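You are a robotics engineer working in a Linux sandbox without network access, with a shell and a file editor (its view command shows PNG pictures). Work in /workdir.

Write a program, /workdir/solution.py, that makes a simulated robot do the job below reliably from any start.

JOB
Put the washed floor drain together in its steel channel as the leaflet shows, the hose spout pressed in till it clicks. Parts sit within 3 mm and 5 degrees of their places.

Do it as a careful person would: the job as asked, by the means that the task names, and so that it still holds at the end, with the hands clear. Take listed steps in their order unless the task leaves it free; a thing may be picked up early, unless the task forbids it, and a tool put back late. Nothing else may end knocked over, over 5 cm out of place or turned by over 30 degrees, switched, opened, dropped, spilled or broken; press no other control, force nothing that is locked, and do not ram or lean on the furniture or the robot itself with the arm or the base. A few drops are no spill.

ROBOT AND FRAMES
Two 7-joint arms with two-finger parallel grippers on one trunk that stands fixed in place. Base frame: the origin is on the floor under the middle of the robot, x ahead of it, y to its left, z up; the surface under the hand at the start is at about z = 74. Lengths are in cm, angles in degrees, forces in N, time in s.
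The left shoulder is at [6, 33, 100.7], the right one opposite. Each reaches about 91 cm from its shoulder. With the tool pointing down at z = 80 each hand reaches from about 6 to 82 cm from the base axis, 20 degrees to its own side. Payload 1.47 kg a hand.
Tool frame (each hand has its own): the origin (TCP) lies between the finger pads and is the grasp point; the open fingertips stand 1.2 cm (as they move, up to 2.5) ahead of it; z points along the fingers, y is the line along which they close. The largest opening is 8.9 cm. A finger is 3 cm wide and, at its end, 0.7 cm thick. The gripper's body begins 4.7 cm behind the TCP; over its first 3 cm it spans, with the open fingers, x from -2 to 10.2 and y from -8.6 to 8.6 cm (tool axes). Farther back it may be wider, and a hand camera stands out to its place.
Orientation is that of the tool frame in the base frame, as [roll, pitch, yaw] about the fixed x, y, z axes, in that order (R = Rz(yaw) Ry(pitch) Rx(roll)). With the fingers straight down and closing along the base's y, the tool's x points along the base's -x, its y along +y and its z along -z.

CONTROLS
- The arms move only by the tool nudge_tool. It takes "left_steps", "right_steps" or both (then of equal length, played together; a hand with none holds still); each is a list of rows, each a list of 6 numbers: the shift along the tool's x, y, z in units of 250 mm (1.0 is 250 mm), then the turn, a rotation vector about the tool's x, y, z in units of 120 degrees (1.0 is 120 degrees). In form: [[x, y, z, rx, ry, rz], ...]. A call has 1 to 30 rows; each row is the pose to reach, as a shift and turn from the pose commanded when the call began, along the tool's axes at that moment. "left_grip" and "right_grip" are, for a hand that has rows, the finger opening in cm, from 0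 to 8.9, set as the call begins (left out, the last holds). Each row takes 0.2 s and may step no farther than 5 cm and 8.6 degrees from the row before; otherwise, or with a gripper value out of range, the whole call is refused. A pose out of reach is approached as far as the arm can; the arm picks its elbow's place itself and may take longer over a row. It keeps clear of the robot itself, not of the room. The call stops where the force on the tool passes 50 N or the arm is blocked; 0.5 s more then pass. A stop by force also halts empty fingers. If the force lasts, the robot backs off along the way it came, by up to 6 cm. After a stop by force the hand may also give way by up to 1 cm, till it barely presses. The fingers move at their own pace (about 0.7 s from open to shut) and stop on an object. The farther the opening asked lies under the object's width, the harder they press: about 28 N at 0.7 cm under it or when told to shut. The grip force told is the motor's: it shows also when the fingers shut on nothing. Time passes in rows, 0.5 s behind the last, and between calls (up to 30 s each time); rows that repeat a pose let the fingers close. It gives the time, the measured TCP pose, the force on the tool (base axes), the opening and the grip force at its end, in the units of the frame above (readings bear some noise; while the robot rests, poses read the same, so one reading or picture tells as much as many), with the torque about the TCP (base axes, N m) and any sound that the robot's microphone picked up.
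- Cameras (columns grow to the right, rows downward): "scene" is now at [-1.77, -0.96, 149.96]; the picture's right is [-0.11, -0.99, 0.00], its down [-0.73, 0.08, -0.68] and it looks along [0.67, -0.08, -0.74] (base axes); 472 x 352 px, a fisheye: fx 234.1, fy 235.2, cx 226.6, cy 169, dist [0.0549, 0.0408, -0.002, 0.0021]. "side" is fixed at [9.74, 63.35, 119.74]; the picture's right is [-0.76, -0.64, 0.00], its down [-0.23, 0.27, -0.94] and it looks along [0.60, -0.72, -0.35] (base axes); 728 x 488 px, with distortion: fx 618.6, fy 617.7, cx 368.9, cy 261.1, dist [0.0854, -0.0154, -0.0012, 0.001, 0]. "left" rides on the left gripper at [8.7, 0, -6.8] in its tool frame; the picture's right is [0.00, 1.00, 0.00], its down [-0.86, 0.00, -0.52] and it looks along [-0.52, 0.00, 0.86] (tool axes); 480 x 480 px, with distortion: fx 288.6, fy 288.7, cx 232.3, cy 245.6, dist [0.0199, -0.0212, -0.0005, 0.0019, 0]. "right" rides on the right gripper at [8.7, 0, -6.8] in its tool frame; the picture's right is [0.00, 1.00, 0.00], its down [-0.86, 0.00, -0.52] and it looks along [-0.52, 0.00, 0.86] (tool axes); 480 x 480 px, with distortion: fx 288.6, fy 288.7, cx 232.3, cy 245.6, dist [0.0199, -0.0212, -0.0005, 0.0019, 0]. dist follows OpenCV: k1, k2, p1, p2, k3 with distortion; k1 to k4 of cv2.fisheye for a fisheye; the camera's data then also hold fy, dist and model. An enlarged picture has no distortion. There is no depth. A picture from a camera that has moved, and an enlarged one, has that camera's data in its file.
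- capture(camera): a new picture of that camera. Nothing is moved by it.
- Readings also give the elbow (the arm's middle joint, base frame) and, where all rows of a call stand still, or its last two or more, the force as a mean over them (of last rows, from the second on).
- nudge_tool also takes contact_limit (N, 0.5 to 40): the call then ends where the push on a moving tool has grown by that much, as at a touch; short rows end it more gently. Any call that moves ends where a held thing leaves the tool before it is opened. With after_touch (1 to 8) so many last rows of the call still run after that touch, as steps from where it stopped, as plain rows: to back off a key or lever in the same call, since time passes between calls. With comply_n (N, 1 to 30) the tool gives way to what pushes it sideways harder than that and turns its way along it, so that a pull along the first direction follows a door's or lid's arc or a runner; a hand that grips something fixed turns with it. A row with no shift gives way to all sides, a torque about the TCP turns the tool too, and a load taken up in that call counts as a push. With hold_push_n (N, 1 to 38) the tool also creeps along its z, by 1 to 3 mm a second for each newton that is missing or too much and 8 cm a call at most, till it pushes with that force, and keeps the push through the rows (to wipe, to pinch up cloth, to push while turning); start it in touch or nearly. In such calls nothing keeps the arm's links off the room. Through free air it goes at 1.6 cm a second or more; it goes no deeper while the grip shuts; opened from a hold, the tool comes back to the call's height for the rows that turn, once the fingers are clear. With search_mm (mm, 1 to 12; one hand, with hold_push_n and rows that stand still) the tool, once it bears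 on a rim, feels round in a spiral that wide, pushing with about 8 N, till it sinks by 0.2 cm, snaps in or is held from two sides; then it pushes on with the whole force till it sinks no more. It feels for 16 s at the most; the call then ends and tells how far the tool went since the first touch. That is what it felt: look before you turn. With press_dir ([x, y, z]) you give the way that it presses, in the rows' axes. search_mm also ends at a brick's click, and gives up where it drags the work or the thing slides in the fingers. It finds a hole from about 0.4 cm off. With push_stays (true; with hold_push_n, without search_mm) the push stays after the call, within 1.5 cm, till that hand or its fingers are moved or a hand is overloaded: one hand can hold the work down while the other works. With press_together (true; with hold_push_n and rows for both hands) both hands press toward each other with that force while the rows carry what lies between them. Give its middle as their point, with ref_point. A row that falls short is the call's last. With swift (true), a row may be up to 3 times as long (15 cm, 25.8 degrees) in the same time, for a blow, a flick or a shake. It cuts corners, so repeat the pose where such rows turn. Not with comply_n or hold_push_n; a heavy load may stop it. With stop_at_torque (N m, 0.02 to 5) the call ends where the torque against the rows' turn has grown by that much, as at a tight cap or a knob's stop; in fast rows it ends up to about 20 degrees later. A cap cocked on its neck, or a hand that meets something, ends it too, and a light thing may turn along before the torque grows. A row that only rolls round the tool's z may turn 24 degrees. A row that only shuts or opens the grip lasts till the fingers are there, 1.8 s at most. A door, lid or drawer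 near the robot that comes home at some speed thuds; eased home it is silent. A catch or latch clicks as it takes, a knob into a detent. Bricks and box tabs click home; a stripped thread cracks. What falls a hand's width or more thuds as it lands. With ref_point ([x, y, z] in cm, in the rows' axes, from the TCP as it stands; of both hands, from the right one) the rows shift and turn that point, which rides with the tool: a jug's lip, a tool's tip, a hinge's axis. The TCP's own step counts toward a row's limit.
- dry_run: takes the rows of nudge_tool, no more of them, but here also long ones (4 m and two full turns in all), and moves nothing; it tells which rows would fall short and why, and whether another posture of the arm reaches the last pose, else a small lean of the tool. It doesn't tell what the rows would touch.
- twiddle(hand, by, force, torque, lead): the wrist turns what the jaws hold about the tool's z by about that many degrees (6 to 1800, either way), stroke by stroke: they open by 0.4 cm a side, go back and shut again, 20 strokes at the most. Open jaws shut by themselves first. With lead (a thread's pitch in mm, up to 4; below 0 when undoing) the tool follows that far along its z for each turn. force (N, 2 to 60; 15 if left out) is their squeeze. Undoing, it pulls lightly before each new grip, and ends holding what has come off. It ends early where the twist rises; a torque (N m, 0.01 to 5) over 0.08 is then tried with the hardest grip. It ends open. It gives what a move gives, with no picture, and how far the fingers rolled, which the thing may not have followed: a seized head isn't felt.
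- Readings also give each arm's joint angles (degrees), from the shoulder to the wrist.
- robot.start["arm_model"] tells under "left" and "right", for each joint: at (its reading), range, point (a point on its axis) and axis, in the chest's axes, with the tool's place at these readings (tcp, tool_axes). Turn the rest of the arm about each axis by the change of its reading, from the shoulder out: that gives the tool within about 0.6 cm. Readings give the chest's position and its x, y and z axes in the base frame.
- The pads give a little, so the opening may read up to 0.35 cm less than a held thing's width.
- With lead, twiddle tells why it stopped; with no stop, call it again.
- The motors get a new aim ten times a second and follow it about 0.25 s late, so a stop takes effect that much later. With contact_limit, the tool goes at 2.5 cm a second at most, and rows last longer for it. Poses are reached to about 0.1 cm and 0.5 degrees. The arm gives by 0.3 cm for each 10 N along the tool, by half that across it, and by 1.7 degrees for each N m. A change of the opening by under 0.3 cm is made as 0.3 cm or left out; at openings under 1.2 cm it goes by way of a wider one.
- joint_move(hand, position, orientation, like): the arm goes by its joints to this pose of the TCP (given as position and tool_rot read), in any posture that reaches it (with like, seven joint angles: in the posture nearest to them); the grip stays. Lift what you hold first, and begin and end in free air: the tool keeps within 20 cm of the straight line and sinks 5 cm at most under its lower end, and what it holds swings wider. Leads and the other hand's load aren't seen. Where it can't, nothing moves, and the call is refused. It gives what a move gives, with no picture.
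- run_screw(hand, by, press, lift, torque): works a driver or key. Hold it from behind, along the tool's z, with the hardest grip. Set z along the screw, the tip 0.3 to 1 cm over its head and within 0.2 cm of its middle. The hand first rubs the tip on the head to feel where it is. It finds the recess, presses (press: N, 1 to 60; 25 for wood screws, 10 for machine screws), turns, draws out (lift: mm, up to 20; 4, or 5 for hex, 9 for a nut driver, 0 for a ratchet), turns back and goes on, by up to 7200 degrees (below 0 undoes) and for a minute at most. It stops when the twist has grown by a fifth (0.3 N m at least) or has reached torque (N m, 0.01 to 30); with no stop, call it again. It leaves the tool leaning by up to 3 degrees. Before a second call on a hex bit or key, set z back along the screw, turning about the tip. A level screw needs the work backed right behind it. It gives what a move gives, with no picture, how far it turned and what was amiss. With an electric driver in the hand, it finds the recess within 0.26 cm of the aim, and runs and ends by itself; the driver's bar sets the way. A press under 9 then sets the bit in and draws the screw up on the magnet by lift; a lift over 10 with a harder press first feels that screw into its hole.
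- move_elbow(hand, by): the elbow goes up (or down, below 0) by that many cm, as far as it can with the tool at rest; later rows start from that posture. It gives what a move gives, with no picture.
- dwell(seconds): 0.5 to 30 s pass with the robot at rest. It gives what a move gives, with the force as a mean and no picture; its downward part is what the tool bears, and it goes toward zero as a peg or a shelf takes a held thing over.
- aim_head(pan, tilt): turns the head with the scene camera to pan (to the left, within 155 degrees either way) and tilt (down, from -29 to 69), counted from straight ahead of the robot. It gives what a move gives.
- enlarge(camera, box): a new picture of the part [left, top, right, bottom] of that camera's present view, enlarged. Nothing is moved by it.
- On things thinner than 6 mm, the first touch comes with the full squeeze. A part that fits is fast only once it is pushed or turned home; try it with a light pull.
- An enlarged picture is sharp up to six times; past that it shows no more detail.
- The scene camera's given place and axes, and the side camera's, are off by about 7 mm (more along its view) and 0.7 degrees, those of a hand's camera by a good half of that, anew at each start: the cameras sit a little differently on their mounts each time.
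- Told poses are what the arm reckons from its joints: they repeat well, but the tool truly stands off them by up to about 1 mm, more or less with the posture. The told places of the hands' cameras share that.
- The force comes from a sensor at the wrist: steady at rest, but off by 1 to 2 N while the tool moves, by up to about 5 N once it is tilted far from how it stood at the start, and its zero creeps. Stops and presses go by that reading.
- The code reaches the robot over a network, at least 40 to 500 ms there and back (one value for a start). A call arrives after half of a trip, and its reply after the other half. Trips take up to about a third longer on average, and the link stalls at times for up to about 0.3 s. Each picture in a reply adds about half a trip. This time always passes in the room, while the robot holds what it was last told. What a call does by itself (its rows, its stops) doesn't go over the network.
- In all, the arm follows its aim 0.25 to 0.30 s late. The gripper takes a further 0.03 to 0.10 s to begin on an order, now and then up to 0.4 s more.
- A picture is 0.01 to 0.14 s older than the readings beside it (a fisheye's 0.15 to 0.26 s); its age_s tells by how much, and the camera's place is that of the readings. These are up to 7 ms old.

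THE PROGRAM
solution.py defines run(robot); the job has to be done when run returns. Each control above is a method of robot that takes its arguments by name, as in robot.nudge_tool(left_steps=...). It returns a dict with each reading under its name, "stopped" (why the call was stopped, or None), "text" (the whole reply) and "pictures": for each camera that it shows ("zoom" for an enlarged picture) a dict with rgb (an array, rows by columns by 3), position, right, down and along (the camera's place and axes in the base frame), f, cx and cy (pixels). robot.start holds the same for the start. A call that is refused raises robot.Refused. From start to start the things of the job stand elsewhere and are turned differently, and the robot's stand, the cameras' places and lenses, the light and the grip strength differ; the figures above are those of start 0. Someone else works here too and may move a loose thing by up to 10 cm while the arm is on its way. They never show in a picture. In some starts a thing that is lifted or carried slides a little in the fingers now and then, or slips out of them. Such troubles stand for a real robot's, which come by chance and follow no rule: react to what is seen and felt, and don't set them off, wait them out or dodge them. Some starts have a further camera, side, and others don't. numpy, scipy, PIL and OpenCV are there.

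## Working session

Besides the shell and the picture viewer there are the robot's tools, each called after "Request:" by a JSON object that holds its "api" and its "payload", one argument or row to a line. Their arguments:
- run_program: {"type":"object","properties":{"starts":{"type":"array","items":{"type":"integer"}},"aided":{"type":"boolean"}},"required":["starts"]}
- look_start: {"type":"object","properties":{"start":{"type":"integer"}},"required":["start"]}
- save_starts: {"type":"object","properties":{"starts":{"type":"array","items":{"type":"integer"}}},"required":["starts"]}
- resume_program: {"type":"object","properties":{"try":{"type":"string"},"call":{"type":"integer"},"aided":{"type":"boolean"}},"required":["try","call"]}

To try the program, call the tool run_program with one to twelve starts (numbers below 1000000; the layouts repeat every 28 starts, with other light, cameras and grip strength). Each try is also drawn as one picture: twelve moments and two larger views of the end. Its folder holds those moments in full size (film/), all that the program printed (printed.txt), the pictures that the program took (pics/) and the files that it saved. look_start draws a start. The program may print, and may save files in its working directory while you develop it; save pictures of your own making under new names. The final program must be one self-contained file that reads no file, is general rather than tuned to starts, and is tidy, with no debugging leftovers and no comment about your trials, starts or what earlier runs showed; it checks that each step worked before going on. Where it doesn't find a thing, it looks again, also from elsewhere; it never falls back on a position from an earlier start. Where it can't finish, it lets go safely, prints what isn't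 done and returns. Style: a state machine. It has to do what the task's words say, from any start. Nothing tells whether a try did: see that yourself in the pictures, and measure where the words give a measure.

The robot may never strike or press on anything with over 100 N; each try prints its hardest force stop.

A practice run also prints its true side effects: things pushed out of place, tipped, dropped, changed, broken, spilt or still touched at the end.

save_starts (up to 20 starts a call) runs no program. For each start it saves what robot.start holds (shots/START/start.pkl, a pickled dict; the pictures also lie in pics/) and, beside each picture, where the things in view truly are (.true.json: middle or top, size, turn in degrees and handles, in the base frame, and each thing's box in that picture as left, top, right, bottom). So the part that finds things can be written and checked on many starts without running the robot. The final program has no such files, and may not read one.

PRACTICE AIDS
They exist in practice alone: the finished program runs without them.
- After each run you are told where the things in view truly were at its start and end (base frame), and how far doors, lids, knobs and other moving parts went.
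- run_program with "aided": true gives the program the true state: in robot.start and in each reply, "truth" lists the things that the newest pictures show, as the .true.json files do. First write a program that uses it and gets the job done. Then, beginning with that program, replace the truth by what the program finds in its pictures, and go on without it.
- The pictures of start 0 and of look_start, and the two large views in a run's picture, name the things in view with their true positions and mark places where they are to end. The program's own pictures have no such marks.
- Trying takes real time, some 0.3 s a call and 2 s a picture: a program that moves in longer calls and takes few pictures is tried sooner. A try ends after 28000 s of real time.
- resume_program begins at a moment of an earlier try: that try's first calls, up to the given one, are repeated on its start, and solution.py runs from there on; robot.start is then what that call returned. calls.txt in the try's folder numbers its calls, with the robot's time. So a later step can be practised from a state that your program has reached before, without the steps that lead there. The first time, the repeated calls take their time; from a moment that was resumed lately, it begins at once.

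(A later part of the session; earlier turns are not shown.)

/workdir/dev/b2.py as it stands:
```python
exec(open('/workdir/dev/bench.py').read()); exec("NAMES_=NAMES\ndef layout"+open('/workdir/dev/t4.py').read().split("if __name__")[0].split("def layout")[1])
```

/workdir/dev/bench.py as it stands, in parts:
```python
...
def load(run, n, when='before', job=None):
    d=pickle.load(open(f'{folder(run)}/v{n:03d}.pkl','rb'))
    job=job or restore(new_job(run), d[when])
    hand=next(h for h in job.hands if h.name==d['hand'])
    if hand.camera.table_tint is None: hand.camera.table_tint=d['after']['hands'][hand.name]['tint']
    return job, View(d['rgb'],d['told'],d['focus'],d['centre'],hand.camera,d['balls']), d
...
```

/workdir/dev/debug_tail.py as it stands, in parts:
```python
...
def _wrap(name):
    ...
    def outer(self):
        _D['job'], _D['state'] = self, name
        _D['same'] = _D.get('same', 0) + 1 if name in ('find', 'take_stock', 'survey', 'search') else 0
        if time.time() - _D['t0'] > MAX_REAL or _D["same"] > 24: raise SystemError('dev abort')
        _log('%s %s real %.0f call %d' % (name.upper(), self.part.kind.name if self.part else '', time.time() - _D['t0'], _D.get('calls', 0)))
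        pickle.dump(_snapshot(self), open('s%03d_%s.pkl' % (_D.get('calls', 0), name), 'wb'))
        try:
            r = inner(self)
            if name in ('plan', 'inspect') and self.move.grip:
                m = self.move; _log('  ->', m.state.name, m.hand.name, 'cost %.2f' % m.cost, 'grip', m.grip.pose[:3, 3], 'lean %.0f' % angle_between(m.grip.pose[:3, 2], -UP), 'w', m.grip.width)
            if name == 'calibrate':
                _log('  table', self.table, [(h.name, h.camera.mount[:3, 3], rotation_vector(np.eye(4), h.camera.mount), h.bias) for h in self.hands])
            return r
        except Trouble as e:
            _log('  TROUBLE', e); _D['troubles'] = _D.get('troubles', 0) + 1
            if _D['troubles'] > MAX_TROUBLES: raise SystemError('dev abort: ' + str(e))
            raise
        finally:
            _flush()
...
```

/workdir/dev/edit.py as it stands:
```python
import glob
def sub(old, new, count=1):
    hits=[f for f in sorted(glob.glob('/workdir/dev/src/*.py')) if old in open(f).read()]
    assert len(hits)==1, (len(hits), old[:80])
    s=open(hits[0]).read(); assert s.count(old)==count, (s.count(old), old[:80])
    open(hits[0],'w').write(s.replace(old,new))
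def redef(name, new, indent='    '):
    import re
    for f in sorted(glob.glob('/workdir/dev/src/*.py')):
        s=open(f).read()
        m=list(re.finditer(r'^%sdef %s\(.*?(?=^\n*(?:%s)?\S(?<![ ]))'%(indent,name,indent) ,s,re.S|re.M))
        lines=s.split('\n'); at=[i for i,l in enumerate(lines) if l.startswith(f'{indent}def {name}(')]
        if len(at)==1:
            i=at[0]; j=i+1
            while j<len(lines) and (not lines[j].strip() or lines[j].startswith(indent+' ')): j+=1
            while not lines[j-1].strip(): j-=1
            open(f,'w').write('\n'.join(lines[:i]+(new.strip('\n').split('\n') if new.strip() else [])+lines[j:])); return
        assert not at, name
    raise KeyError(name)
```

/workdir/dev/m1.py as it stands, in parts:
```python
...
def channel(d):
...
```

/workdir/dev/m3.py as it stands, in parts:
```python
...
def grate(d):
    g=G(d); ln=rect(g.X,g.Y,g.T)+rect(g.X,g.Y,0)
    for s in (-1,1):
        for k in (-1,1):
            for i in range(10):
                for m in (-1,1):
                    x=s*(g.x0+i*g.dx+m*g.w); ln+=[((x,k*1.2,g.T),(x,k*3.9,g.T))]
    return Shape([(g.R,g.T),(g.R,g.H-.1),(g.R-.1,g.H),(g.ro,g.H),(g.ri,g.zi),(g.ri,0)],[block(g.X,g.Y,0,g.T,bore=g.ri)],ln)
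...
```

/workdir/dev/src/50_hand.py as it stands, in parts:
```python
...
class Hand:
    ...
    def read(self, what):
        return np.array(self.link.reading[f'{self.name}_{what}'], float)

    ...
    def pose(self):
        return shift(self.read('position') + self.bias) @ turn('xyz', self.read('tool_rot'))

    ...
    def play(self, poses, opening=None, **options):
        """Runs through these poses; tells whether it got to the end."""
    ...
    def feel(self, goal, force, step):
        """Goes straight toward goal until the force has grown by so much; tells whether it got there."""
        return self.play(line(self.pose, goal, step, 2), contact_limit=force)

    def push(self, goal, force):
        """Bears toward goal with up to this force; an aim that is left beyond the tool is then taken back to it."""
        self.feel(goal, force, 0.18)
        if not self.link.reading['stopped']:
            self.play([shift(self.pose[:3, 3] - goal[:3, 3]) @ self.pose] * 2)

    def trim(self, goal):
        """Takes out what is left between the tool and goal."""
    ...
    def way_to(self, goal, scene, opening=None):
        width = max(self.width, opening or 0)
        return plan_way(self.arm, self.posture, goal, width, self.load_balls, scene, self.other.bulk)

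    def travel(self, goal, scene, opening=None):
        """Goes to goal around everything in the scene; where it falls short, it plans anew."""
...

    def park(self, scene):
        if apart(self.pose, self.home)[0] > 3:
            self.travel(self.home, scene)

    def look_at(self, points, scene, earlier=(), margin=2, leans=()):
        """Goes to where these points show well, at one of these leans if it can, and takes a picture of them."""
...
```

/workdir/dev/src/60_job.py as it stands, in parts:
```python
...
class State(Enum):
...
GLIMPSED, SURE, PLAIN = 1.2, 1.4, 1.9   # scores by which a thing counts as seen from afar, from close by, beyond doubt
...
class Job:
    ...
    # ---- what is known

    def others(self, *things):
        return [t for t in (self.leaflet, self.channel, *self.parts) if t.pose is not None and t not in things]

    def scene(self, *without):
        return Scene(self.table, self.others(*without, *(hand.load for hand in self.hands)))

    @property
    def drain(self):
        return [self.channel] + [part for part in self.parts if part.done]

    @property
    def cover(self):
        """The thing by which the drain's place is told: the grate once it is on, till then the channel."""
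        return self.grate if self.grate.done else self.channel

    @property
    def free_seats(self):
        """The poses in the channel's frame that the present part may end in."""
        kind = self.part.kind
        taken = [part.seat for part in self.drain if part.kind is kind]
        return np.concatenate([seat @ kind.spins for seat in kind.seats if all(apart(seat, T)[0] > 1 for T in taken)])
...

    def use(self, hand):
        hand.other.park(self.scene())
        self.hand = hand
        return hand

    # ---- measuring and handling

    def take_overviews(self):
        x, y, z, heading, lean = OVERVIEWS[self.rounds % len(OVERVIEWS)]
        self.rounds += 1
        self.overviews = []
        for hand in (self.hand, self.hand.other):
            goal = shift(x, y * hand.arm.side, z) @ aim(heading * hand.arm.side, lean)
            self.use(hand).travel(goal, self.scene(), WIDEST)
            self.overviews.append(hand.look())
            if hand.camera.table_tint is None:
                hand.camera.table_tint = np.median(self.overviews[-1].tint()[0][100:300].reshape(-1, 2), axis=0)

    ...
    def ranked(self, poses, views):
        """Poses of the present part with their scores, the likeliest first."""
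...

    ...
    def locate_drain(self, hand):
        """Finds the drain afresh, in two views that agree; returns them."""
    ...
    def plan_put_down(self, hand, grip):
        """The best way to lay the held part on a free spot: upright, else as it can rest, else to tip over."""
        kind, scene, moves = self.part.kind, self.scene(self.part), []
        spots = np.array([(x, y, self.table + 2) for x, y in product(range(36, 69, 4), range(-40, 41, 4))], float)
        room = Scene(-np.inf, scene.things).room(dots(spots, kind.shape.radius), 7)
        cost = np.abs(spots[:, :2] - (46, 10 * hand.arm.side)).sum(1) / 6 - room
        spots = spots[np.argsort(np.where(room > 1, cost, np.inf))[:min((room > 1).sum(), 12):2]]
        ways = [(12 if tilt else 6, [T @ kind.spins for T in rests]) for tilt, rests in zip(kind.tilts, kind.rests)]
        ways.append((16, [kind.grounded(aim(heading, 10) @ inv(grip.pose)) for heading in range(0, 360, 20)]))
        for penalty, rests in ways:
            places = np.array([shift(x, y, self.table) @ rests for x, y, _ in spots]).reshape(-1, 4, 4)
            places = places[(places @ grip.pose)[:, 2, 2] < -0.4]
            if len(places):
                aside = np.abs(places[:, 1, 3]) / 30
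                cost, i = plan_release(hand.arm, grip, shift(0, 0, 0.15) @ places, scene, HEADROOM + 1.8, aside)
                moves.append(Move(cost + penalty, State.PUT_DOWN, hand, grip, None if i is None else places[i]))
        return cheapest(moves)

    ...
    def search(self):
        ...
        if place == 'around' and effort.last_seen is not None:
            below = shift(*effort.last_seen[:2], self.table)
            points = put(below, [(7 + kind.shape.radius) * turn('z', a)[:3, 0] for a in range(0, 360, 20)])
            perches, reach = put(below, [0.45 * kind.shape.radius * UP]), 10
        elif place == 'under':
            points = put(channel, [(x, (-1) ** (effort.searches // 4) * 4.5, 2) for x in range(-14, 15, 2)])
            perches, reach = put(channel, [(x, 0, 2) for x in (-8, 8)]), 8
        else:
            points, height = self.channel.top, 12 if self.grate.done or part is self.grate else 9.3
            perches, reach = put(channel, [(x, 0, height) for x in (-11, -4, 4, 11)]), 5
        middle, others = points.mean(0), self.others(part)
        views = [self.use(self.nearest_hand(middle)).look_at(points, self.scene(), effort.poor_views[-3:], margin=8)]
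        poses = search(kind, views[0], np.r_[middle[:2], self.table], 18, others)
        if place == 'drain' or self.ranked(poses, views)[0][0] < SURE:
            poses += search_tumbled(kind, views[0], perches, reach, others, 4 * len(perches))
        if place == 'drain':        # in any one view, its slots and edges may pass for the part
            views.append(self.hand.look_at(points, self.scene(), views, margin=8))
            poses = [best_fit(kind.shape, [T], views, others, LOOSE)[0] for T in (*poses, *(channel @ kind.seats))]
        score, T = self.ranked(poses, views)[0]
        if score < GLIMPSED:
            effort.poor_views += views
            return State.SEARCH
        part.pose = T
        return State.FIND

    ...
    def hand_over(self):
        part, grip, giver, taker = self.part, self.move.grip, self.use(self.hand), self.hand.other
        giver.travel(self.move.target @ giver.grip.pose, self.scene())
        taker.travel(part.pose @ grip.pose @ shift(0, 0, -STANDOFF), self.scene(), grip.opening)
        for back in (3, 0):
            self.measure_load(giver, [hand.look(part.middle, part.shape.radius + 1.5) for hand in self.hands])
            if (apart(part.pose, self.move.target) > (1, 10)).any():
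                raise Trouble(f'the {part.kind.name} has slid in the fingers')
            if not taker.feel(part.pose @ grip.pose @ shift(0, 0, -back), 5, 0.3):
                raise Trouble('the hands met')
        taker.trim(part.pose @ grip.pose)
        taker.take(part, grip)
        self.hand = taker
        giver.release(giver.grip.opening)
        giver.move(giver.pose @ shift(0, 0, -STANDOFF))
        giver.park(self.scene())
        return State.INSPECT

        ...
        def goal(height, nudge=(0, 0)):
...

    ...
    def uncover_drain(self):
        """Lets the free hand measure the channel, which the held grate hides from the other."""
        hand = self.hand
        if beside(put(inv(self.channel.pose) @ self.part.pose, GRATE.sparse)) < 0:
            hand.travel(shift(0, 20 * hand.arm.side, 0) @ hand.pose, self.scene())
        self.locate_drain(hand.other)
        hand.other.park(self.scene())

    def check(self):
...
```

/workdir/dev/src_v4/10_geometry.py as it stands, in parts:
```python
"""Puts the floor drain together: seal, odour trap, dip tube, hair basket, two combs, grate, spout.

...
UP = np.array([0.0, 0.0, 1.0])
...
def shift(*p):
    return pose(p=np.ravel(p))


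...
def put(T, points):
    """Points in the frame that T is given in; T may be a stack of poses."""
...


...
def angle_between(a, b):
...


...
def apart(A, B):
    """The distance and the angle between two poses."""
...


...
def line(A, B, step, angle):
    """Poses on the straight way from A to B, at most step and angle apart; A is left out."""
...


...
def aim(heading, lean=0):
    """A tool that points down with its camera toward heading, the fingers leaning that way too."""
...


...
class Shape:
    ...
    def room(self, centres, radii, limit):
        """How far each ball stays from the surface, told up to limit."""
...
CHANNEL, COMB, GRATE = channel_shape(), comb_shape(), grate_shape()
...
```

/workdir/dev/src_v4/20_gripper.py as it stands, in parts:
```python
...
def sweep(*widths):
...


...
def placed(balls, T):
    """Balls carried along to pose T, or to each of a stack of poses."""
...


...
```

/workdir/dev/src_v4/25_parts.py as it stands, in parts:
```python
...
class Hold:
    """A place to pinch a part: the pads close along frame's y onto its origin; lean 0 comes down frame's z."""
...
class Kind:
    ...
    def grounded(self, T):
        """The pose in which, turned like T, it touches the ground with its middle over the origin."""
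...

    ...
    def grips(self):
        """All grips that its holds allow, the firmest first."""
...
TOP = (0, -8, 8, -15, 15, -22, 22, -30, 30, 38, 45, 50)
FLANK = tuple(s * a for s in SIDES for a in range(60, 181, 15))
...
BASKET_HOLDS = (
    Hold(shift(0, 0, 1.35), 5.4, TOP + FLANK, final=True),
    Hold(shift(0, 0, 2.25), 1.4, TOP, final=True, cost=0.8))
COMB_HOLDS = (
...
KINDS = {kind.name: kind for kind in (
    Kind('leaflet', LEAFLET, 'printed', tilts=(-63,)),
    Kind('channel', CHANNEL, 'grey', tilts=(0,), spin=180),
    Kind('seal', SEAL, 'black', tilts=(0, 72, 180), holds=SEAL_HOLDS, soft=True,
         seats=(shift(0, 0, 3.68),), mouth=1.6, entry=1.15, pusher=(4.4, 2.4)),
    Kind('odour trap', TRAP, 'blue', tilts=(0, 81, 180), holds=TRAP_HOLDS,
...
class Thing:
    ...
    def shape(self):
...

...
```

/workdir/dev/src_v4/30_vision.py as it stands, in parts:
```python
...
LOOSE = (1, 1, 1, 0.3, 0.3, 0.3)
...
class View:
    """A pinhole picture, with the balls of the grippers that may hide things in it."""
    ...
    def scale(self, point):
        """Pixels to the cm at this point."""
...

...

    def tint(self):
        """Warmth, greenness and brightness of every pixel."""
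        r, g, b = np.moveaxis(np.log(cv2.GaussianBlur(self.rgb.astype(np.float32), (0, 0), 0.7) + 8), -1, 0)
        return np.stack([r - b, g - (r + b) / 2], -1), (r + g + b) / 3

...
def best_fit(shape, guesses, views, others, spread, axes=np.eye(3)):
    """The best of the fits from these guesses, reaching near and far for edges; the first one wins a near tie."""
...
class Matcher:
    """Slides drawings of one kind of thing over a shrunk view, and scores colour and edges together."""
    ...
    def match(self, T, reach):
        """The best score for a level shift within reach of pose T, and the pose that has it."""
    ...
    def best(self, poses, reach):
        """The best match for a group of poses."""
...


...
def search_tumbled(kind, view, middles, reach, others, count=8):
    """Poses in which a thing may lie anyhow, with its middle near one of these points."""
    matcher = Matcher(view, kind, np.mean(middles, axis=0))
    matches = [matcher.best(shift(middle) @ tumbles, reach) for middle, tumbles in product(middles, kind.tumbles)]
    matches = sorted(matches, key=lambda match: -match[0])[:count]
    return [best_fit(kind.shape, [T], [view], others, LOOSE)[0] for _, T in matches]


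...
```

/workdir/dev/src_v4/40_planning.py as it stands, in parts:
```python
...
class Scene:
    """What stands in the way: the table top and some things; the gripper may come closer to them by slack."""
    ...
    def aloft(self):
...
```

View /tmp/s.png

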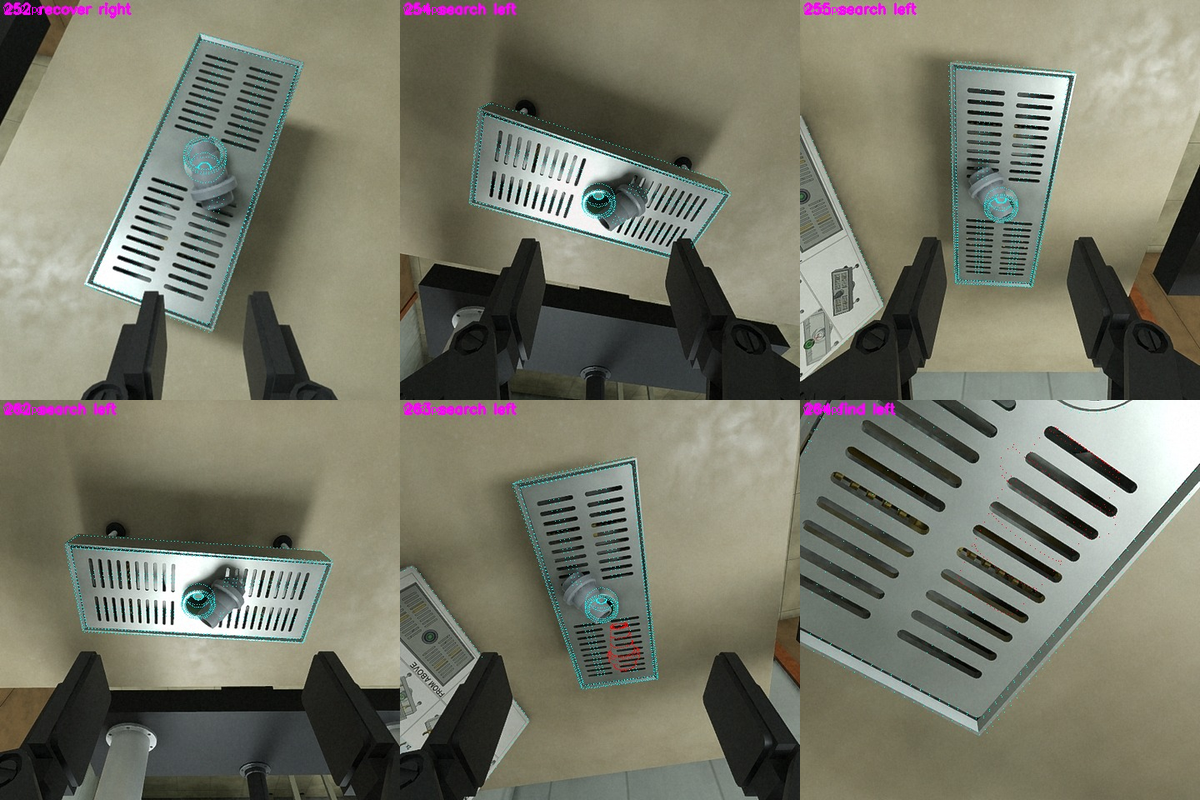

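```bash
cd /workdir && cat > /tmp/e.py <<'E'
exec(open('/workdir/dev/edit.py').read())
redef('push','''
    def push(self, goal, force):
        """Bears toward goal with up to this force; an aim that is left beyond the tool is then taken back to it."""
        self.feel(goal, force, max(0.18, apart(self.pose, goal)[0] / 29))
        if not self.link.reading['stopped']:
            self.play(line(self.pose, shift(self.pose[:3, 3] - goal[:3, 3]) @ self.pose, 3, 2))
''')
redef('use','''
    def use(self, hand):
        """Makes this the working hand and parks the other one, after making way for it if need be."""
        self.hand, other = hand, hand.other
        if not (other.parked or hand.parked) and other.way_to(other.home, self.scene().aloft()) is None:
            hand.park(self.scene())
        other.park(self.scene())
        return hand
''')
redef('park','''
    def park(self, scene):
        if not self.parked:
            self.travel(self.home, scene)
''')
sub('''    @property
    def balls(self):
''','''    @property
    def parked(self):
        return apart(self.pose, self.home)[0] < 3

    @property
    def balls(self):
''')
sub('''        giver.park(self.scene())
        return State.INSPECT''','''        self.use(taker)
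        return State.INSPECT''')
sub('''        self.locate_drain(hand.other)
        hand.other.park(self.scene())
''','''        self.locate_drain(hand.other)
        self.use(hand)
''')
sub('''        for hand in (self.hand, self.hand.other):
            hand.park(self.scene())
        return State.END''','''        self.use(self.hand.other).park(self.scene())
        return State.END''')
sub('''        ways.append((16, [kind.grounded(aim(heading, 10) @ inv(grip.pose)) for heading in range(0, 360, 20)]))
''','''        held = [kind.grounded(aim(heading, 10) @ inv(grip.pose)) for heading in range(0, 360, 20)]
        tips = Scene(0, []).room(placed(sweep(grip.width), held[0] @ grip.pose)).min()
        ways.append((16, shift(0, 0, max(0.2 - tips, 0)) @ held))
''')
sub('''    Hold(shift(0, 0, 1.35), 5.4, TOP + FLANK, final=True),
''','''    Hold(shift(0, 0, 1.35), 5.4, TOP, final=True, depths=(0.7, 0.45, 0.25)),    # deeper in, the rim creeps up the pads
    Hold(shift(0, 0, 1.35), 5.4, FLANK),
''')
E
python /tmp/e.py; cat > /tmp/t25.py <<'E'
exec(open('/workdir/dev/bench.py').read())
job,view,d=load('048_start12',102,'after'); h=job.hand
print('put down',job.plan_put_down(h,h.grip).cost)
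for g in KINDS['hair basket'].grips[:8]: print(g.pose[:3,3],'lean %.0f'%angle_between(g.pose[:3,2],-UP),g.width,'%.2f'%g.cost)
true=np.array([54.2,13.4,87.2])
for n in (254,255,262,263,251,252):
    job,view,d=load('048_start37',n); p=job.parts[-1]; p.pose=None; kind=p.kind; others=job.others(p); ch=job.channel.pose
    for name,k,hgt in (('plain',0,12),('plain',0,13),('closed',1.0,13),('median',1.3,13)):
        t=time.time()
        size=int(k*view.scale(put(ch,(0,0,11))))|1
        rgb=view.rgb if not k else cv2.morphologyEx(view.rgb,cv2.MORPH_CLOSE,cv2.getStructuringElement(cv2.MORPH_ELLIPSE,(size,size))) if name=='closed' else cv2.medianBlur(view.rgb,size)
        v=View(rgb,view.told,view.focus,view.centre,view.camera,view.balls)
        poses=search_tumbled(kind,v,put(ch,[(x,0,hgt) for x in (-11,-4,4,11)]),5,others,16)
        errs=np.array([norm(put(T,kind.shape.middle)-true) for T in poses])
        print(n,name,hgt,'nearest %.2f at rank %d'%(errs.min(),errs.argmin()),'%.0fs'%(time.time()-t),flush=True)
E
python /tmp/t25.py
```

```text
put down 16.874969694295356
[0.69 0.   1.75] lean 60 5.4 0.00
[0.77 0.   1.56] lean 75 5.4 0.00
[0.8  0.   1.35] lean 90 5.4 0.00
[0.77 0.   1.14] lean 105 5.4 0.00
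[0.69 0.   0.95] lean 120 5.4 0.00
[0.56 0.   0.79] lean 135 5.4 0.00
[0.4  0.   0.66] lean 150 5.4 0.00
[0.21 0.   0.58] lean 165 5.4 0.00
254 plain 12 nearest 2.43 at rank 14 3s
254 plain 13 nearest 1.87 at rank 9 4s
254 closed 13 nearest 1.58 at rank 1 4s
254 median 13 nearest 0.76 at rank 8 4s
255 plain 12 nearest 5.64 at rank 14 4s
255 plain 13 nearest 6.13 at rank 10 4s
255 closed 13 nearest 2.25 at rank 8 4s
255 median 13 nearest 2.32 at rank 9 4s
262 plain 12 nearest 6.25 at rank 15 4s
262 plain 13 nearest 3.80 at rank 6 4s
262 closed 13 nearest 1.62 at rank 15 4s
262 median 13 nearest 1.49 at rank 0 3s
263 plain 12 nearest 5.96 at rank 15 3s
263 plain 13 nearest 6.12 at rank 15 4s
263 closed 13 nearest 11.20 at rank 11 4s
263 median 13 nearest 5.21 at rank 10 4s
251 plain 12 nearest 0.91 at rank 8 4s
251 plain 13 nearest 0.11 at rank 2 4s
251 closed 13 nearest 0.15 at rank 1 4s
251 median 13 nearest 0.73 at rank 13 4s
252 plain 12 nearest 5.86 at rank 15 3s
252 plain 13 nearest 8.33 at rank 10 4s
252 closed 13 nearest 3.15 at rank 5 4s
252 median 13 nearest 3.35 at rank 12 4s
```

```bash
cd /workdir && cat > /tmp/t25.py <<'E'
exec(open('/workdir/dev/bench.py').read())
true=np.array([54.2,13.4,87.2])
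def smooth(view,size):
    rgb=cv2.morphologyEx(view.rgb,cv2.MORPH_CLOSE,cv2.getStructuringElement(cv2.MORPH_ELLIPSE,(size,size)))
    return View(rgb,view.told,view.focus,view.centre,view.camera,view.balls)
for pair in [tuple(map(int,a.split(','))) for a in sys.argv[1:]]:
    job,v0,d=load('048_start37',pair[0]); v1=load('048_start37',pair[1],job=job)[1]; views=[v0,v1]
    p=job.parts[-1]; p.pose=None; kind=p.kind; others=job.others(p); ch=job.channel.pose
    for k in (0,1.0):
        t=time.time()
        vs=[smooth(v,int(k*v.scale(put(ch,(0,0,11))))|1) for v in views]
        ms=[Matcher(v,kind,put(ch,(0,0,13))) for v in vs]
        cands=[]
        for m,o in (ms,ms[::-1]):
            for x in (-11,-4,4,11):
                for g in kind.tumbles:
                    s,T=m.best(shift(put(ch,(x,0,13)))@g,5)
                    cands.append((s+o.match(T,0.7)[0],T))
        cands.sort(key=lambda c:-c[0])
        errs=np.array([norm(put(T,kind.shape.middle)-true) for _,T in cands])
        poses=[best_fit(kind.shape,[T],views,others,LOOSE)[0] for _,T in cands[:16]]
        r=job.ranked(poses,views)
        print(pair,k,'coarse',errs[:8],'| final',[('%.2f'%s,'%.1f'%norm(put(T,kind.shape.middle)-true)) for s,T in r[:3]],'%.0fs'%(time.time()-t),flush=True)
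E
python /tmp/t25.py 254,255 251,252 > /tmp/o1 & python /tmp/t25.py 262,263; wait; cat /tmp/o1
```

```text
(262, 263) 0 coarse [10.33 10.02 10.22  8.18  8.75 13.56 13.36 10.74] | final [('1.29', '6.0'), ('1.26', '10.3'), ('1.23', '10.3')] 10s
(262, 263) 1.0 coarse [ 3.92  9.82  3.93  3.11  1.52  3.37 13.69  9.98] | final [('1.01', '1.4'), ('0.93', '9.8'), ('0.91', '13.3')] 10s
(254, 255) 0 coarse [ 7.83 13.75 10.58 10.25  6.31 10.19 10.63 13.87] | final [('1.27', '14.1'), ('1.20', '10.4'), ('1.16', '7.5')] 10s
(254, 255) 1.0 coarse [ 9.27  4.28 12.85 12.84  2.31  3.15  3.44  1.84] | final [('1.10', '1.3'), ('1.01', '4.3'), ('0.99', '13.0')] 11s
(251, 252) 0 coarse [ 7.58 11.02  7.54 11.08  7.24  0.68  7.24 14.4 ] | final [('1.51', '0.1'), ('1.50', '0.0'), ('1.21', '7.4')] 10s
(251, 252) 1.0 coarse [ 0.68  0.97  0.68 11.49  5.98 11.54  3.72  0.64] | final [('1.51', '0.1'), ('1.50', '0.0'), ('1.11', '0.1')] 10s
```

```bash
cd /workdir && cat > /tmp/e.py <<'E'
exec(open('/workdir/dev/edit.py').read())
sub('''    def tint(self):
''','''    def filled(self, point):
        """The view with dark lines filled in that are under a cm wide at this point."""
        kernel = cv2.getStructuringElement(cv2.MORPH_ELLIPSE, (int(self.scale(point)) | 1,) * 2)
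        rgb = cv2.morphologyEx(self.rgb, cv2.MORPH_CLOSE, kernel)
        return View(rgb, self.told, self.focus, self.centre, self.camera, self.balls)

    def tint(self):
''')
sub('''    matcher = Matcher(view, kind, np.mean(middles, axis=0))
''','''    near = np.mean(middles, axis=0)
    over_slots = any(thing.shape is GRATE and (np.abs(put(inv(thing.pose), near)) < GRATE.half + (0, 0, 4)).all()
                     for thing in others)
    matcher = Matcher(view.filled(near) if over_slots and kind.colour == 'grey' else view, kind, near)
''')
sub("height = self.channel.top, 12 if self.grate.done or part is self.grate else 9.3","height = self.channel.top, 13 if self.grate.done else 12 if part is self.grate else 9.3")
sub('''        if score < GLIMPSED:
            effort.poor_views += views
''','''        if score < GLIMPSED - 0.25 * (place == 'drain' and self.grate.done):
            effort.poor_views += views
''')
E
python /tmp/e.py; cat > /tmp/t25.py <<'E'
exec(open('/workdir/dev/bench.py').read())
true=np.array([54.2,13.4,87.2])
for pair in [tuple(map(int,a.split(','))) for a in sys.argv[1:]]:
    job,v0,d=load('048_start37',pair[0]); v1=load('048_start37',pair[1],job=job)[1]; views=[v0,v1]
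    p=job.parts[-1]; p.pose=None; kind=p.kind; others=job.others(p); ch=job.channel.pose
    c=[[best_fit(kind.shape,[T],views,others,LOOSE)[0] for T in search_tumbled(kind,v,put(ch,[(x,0,13) for x in (-11,-4,4,11)]),5,others,16)] for v in views]
    for name,poses in (('first',c[0]),('second',c[1]),('both',c[0]+c[1])):
        r=job.ranked(poses,views)
        print(pair,name,[('%.2f'%s,'%.1f'%norm(put(T,kind.shape.middle)-true)) for s,T in r[:3]],flush=True)
E
python /tmp/t25.py 254,255 251,252 > /tmp/o1 & python /tmp/t25.py 262,263; wait; cat /tmp/o1
```

```text
(262, 263) first [('0.97', '3.3'), ('0.81', '2.6'), ('0.77', '3.9')]
(262, 263) second [('0.91', '13.2'), ('0.90', '13.2'), ('0.89', '11.8')]
(262, 263) both [('0.97', '3.3'), ('0.91', '13.2'), ('0.90', '13.2')]
(254, 255) first [('0.95', '14.4'), ('0.86', '2.2'), ('0.84', '2.7')]
(254, 255) second [('0.92', '11.5'), ('0.92', '11.5'), ('0.92', '11.6')]
(254, 255) both [('0.95', '14.4'), ('0.92', '11.5'), ('0.92', '11.5')]
(251, 252) first [('1.51', '0.1'), ('1.50', '0.1'), ('1.04', '14.7')]
(251, 252) second [('0.88', '11.5'), ('0.86', '10.6'), ('0.83', '11.8')]
(251, 252) both [('1.51', '0.1'), ('1.50', '0.1'), ('1.04', '14.7')]
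```

```bash
cd /workdir && sed -i "s/GLIMPSED - 0.25 \* (place == 'drain'/GLIMPSED - 0.4 * (place == 'drain'/" dev/src/60_job.py
dev/build.sh final && awk 'length>120{print FILENAME": "FNR": "length}' solution.py; python - <<'E'
import ast,re,collections
s=open('/workdir/solution.py').read(); t=ast.parse(s)
words=collections.Counter(re.findall(r'[A-Za-z_]\w*',s))
names=[n.name for n in ast.walk(t) if isinstance(n,(ast.FunctionDef,ast.ClassDef))]+[x.id for n in t.body if isinstance(n,ast.Assign) for tg in n.targets for x in ast.walk(tg) if isinstance(x,ast.Name)]+[a.asname or a.name for n in t.body if isinstance(n,(ast.Import,ast.ImportFrom)) for a in n.names]
print('once only:',[n for n in names if words[n]<2 and not words[n.upper()]])
E
sed -n 1,30p solution.py; timeout 500 python dev/t4.py 3 19 2>&1 | tail -22 | cut -c1-170
```

```text
2177 solution.py
once only: []
"""Puts the floor drain together: seal, odour trap, dip tube, hair basket, two combs, grate, spout.

Every thing is known by its shape. The hand cameras find it, a planner chooses hand and grip, and a
state machine takes each part through find, pick, (hand over,) seat, check and press.
Lengths are in cm, angles in degrees, forces in N; a pose is a 4 x 4 matrix.
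"""
import re
from dataclasses import dataclass, field, replace
from enum import Enum, auto
from functools import cached_property, lru_cache, partial
from itertools import product

import cv2
import numpy as np
from numpy.linalg import inv, norm
from scipy.optimize import least_squares
from scipy.spatial import cKDTree
from scipy.spatial.distance import cdist
from scipy.spatial.transform import Rotation

# ---------------------------------------------------------------- geometry

UP = np.array([0.0, 0.0, 1.0])
SIDES = (-1, 1)


def pose(R=np.eye(3), p=(0, 0, 0)):
    T = np.eye(4)
    T[:3, :3], T[:3, 3] = R, p
    return T
{'leaflet': 0, 'channel': 0, 'seal': 263, 'odour trap': 1385, 'dip tube': 1076, 'hair basket': 723, 'hair comb': 3511, 'grate': 1208, 'hose spout': 191}
 3 | seal l 1.1 l15 w1.4 t1.2  3s | trap l 0.5 l0 w5.4 t4.2  1s | tube l 0.5 l0 w5.2 t3.8  1s | sket l 0.6 l0 w5.4 t0.7  0s | comb r 0.2 l0 w1.4 t0.7  0s | comb r 1.2 l0 
19 | seal l 2.6 l41 w8.9 t2.1 PUT_DOWN 4s | trap l 1.6 l15 w5.4 t4.5  5s | tube l 1.0 l15 w5.2 t4.0  2s | sket l 1.2 l15 w5.4 t0.7  2s | comb r 1.6 l8 w1.4 t0.8  1s | com
```

Request:
{"api": "run_program", "payload": {
  "starts": [45,54]
}}

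```text
start 45: the program ran to its end; ended at 918 s after 421 calls; force stops 0; side effects: none; picture: runs/049_start45/film.png
truly, at the start (base frame, cm): drain channel middle [56.6, 0.0, 79.3], turned -177.0 degrees; drain seal middle [60.4, 32.7, 75.2], turned -26.0 degrees; odour trap middle [69.6, 28.3, 76.7], turned -153.0 degrees; dip tube middle [63.6, 18.3, 76.4], turned 71.0 degrees; hair basket middle [75.7, 11.8, 75.4], turned 62.0 degrees; hair comb middle [48.9, -13.3, 75.1], turned -62.0 degrees; hair comb middle [47.4, -42.9, 75.1], turned 5.0 degrees; drain grate middle [76.6, -37.9, 75.0], turned -90.0 degrees; hose spout middle [61.4, -29.1, 75.8], turned -155.0 degrees
truly, at the end (base frame, cm): drain channel middle [56.6, 0.0, 79.3], turned -177.0 degrees; drain seal middle [56.7, -0.1, 78.9], turned -96.0 degrees; odour trap middle [56.7, 0.0, 78.3], turned 171.0 degrees; dip tube middle [56.7, 0.0, 79.4], turned 65.0 degrees; hair basket middle [56.6, 0.0, 82.4], turned 59.0 degrees; hair comb middle [47.8, -0.5, 82.6], turned -178.0 degrees; hair comb middle [65.4, 0.3, 82.6], turned 3.0 degrees; drain grate middle [56.7, 0.0, 85.0], turned 3.0 degrees; hose spout middle [56.7, 0.0, 87.7], turned -72.0 degrees
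The seal sits within 0.7 mm and 0.3 degrees of its place.
The odour trap sits within 0.6 mm and 0.3 degrees of its place.
The dip tube sits within 1.1 mm and 0.5 degrees of its place.
The hair basket sits within 0.3 mm and 0.4 degrees of its place.
The hair comb sits within 0.9 mm and 0.7 degrees of its place.
The hair comb sits within 0.7 mm and 0.9 degrees of its place.
The grate sits within 1.4 mm and 0.2 degrees of its place.
The hose spout sits within 0.4 mm and 0.2 degrees of its place.
The drain is put together.

start 54: the program ran to its end; ended at 824 s after 445 calls; force stops 0; side effects: none; picture: runs/049_start54/film.png
truly, at the start (base frame, cm): drain channel middle [52.8, -7.2, 79.3], turned 168.0 degrees; drain seal middle [54.8, 6.7, 75.2], turned -175.0 degrees; odour trap middle [68.7, 13.6, 76.7], turned -170.0 degrees; dip tube middle [44.2, 27.2, 76.4], turned 9.0 degrees; hair basket middle [64.8, 34.7, 75.4], turned 119.0 degrees; hair comb middle [42.8, -27.9, 75.1], turned -35.0 degrees; hair comb middle [56.5, -28.0, 75.1], turned -92.0 degrees; drain grate middle [81.0, -31.0, 75.0], turned 69.0 degrees; hose spout middle [65.5, -46.0, 75.8], turned -32.0 degrees
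truly, at the end (base frame, cm): drain channel middle [52.8, -7.2, 79.3], turned 168.0 degrees; drain seal middle [52.8, -7.2, 78.9], turned -160.0 degrees; odour trap middle [52.8, -7.2, 78.4], turned 139.0 degrees; dip tube middle [52.9, -7.2, 79.4], turned 20.0 degrees; hair basket middle [52.9, -7.3, 82.5], turned 116.0 degrees; hair comb middle [44.2, -5.4, 82.6], turned -12.0 degrees; hair comb middle [61.4, -8.9, 82.6], turned -12.0 degrees; drain grate middle [52.8, -7.3, 85.0], turned 168.0 degrees; hose spout middle [52.8, -7.3, 87.7], turned -83.0 degrees
The seal sits within 0.8 mm and 0.4 degrees of its place.
PICK: the odour trap is not where it was
The odour trap sits within 0.3 mm and 1.4 degrees of its place.
The dip tube sits within 1.0 mm and 0.1 degrees of its place.
The hair basket sits within 1.3 mm and 1.7 degrees of its place.
The hair comb sits within 1.1 mm and 0.9 degrees of its place.
The hair comb sits within 0.9 mm and 1.0 degrees of its place.
The grate sits within 0.6 mm and 0.3 degrees of its place.
The hose spout sits within 0.6 mm and 0.3 degrees of its place.
The drain is put together.
```

```bash
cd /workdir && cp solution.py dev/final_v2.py
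```

```text
(no output)
```

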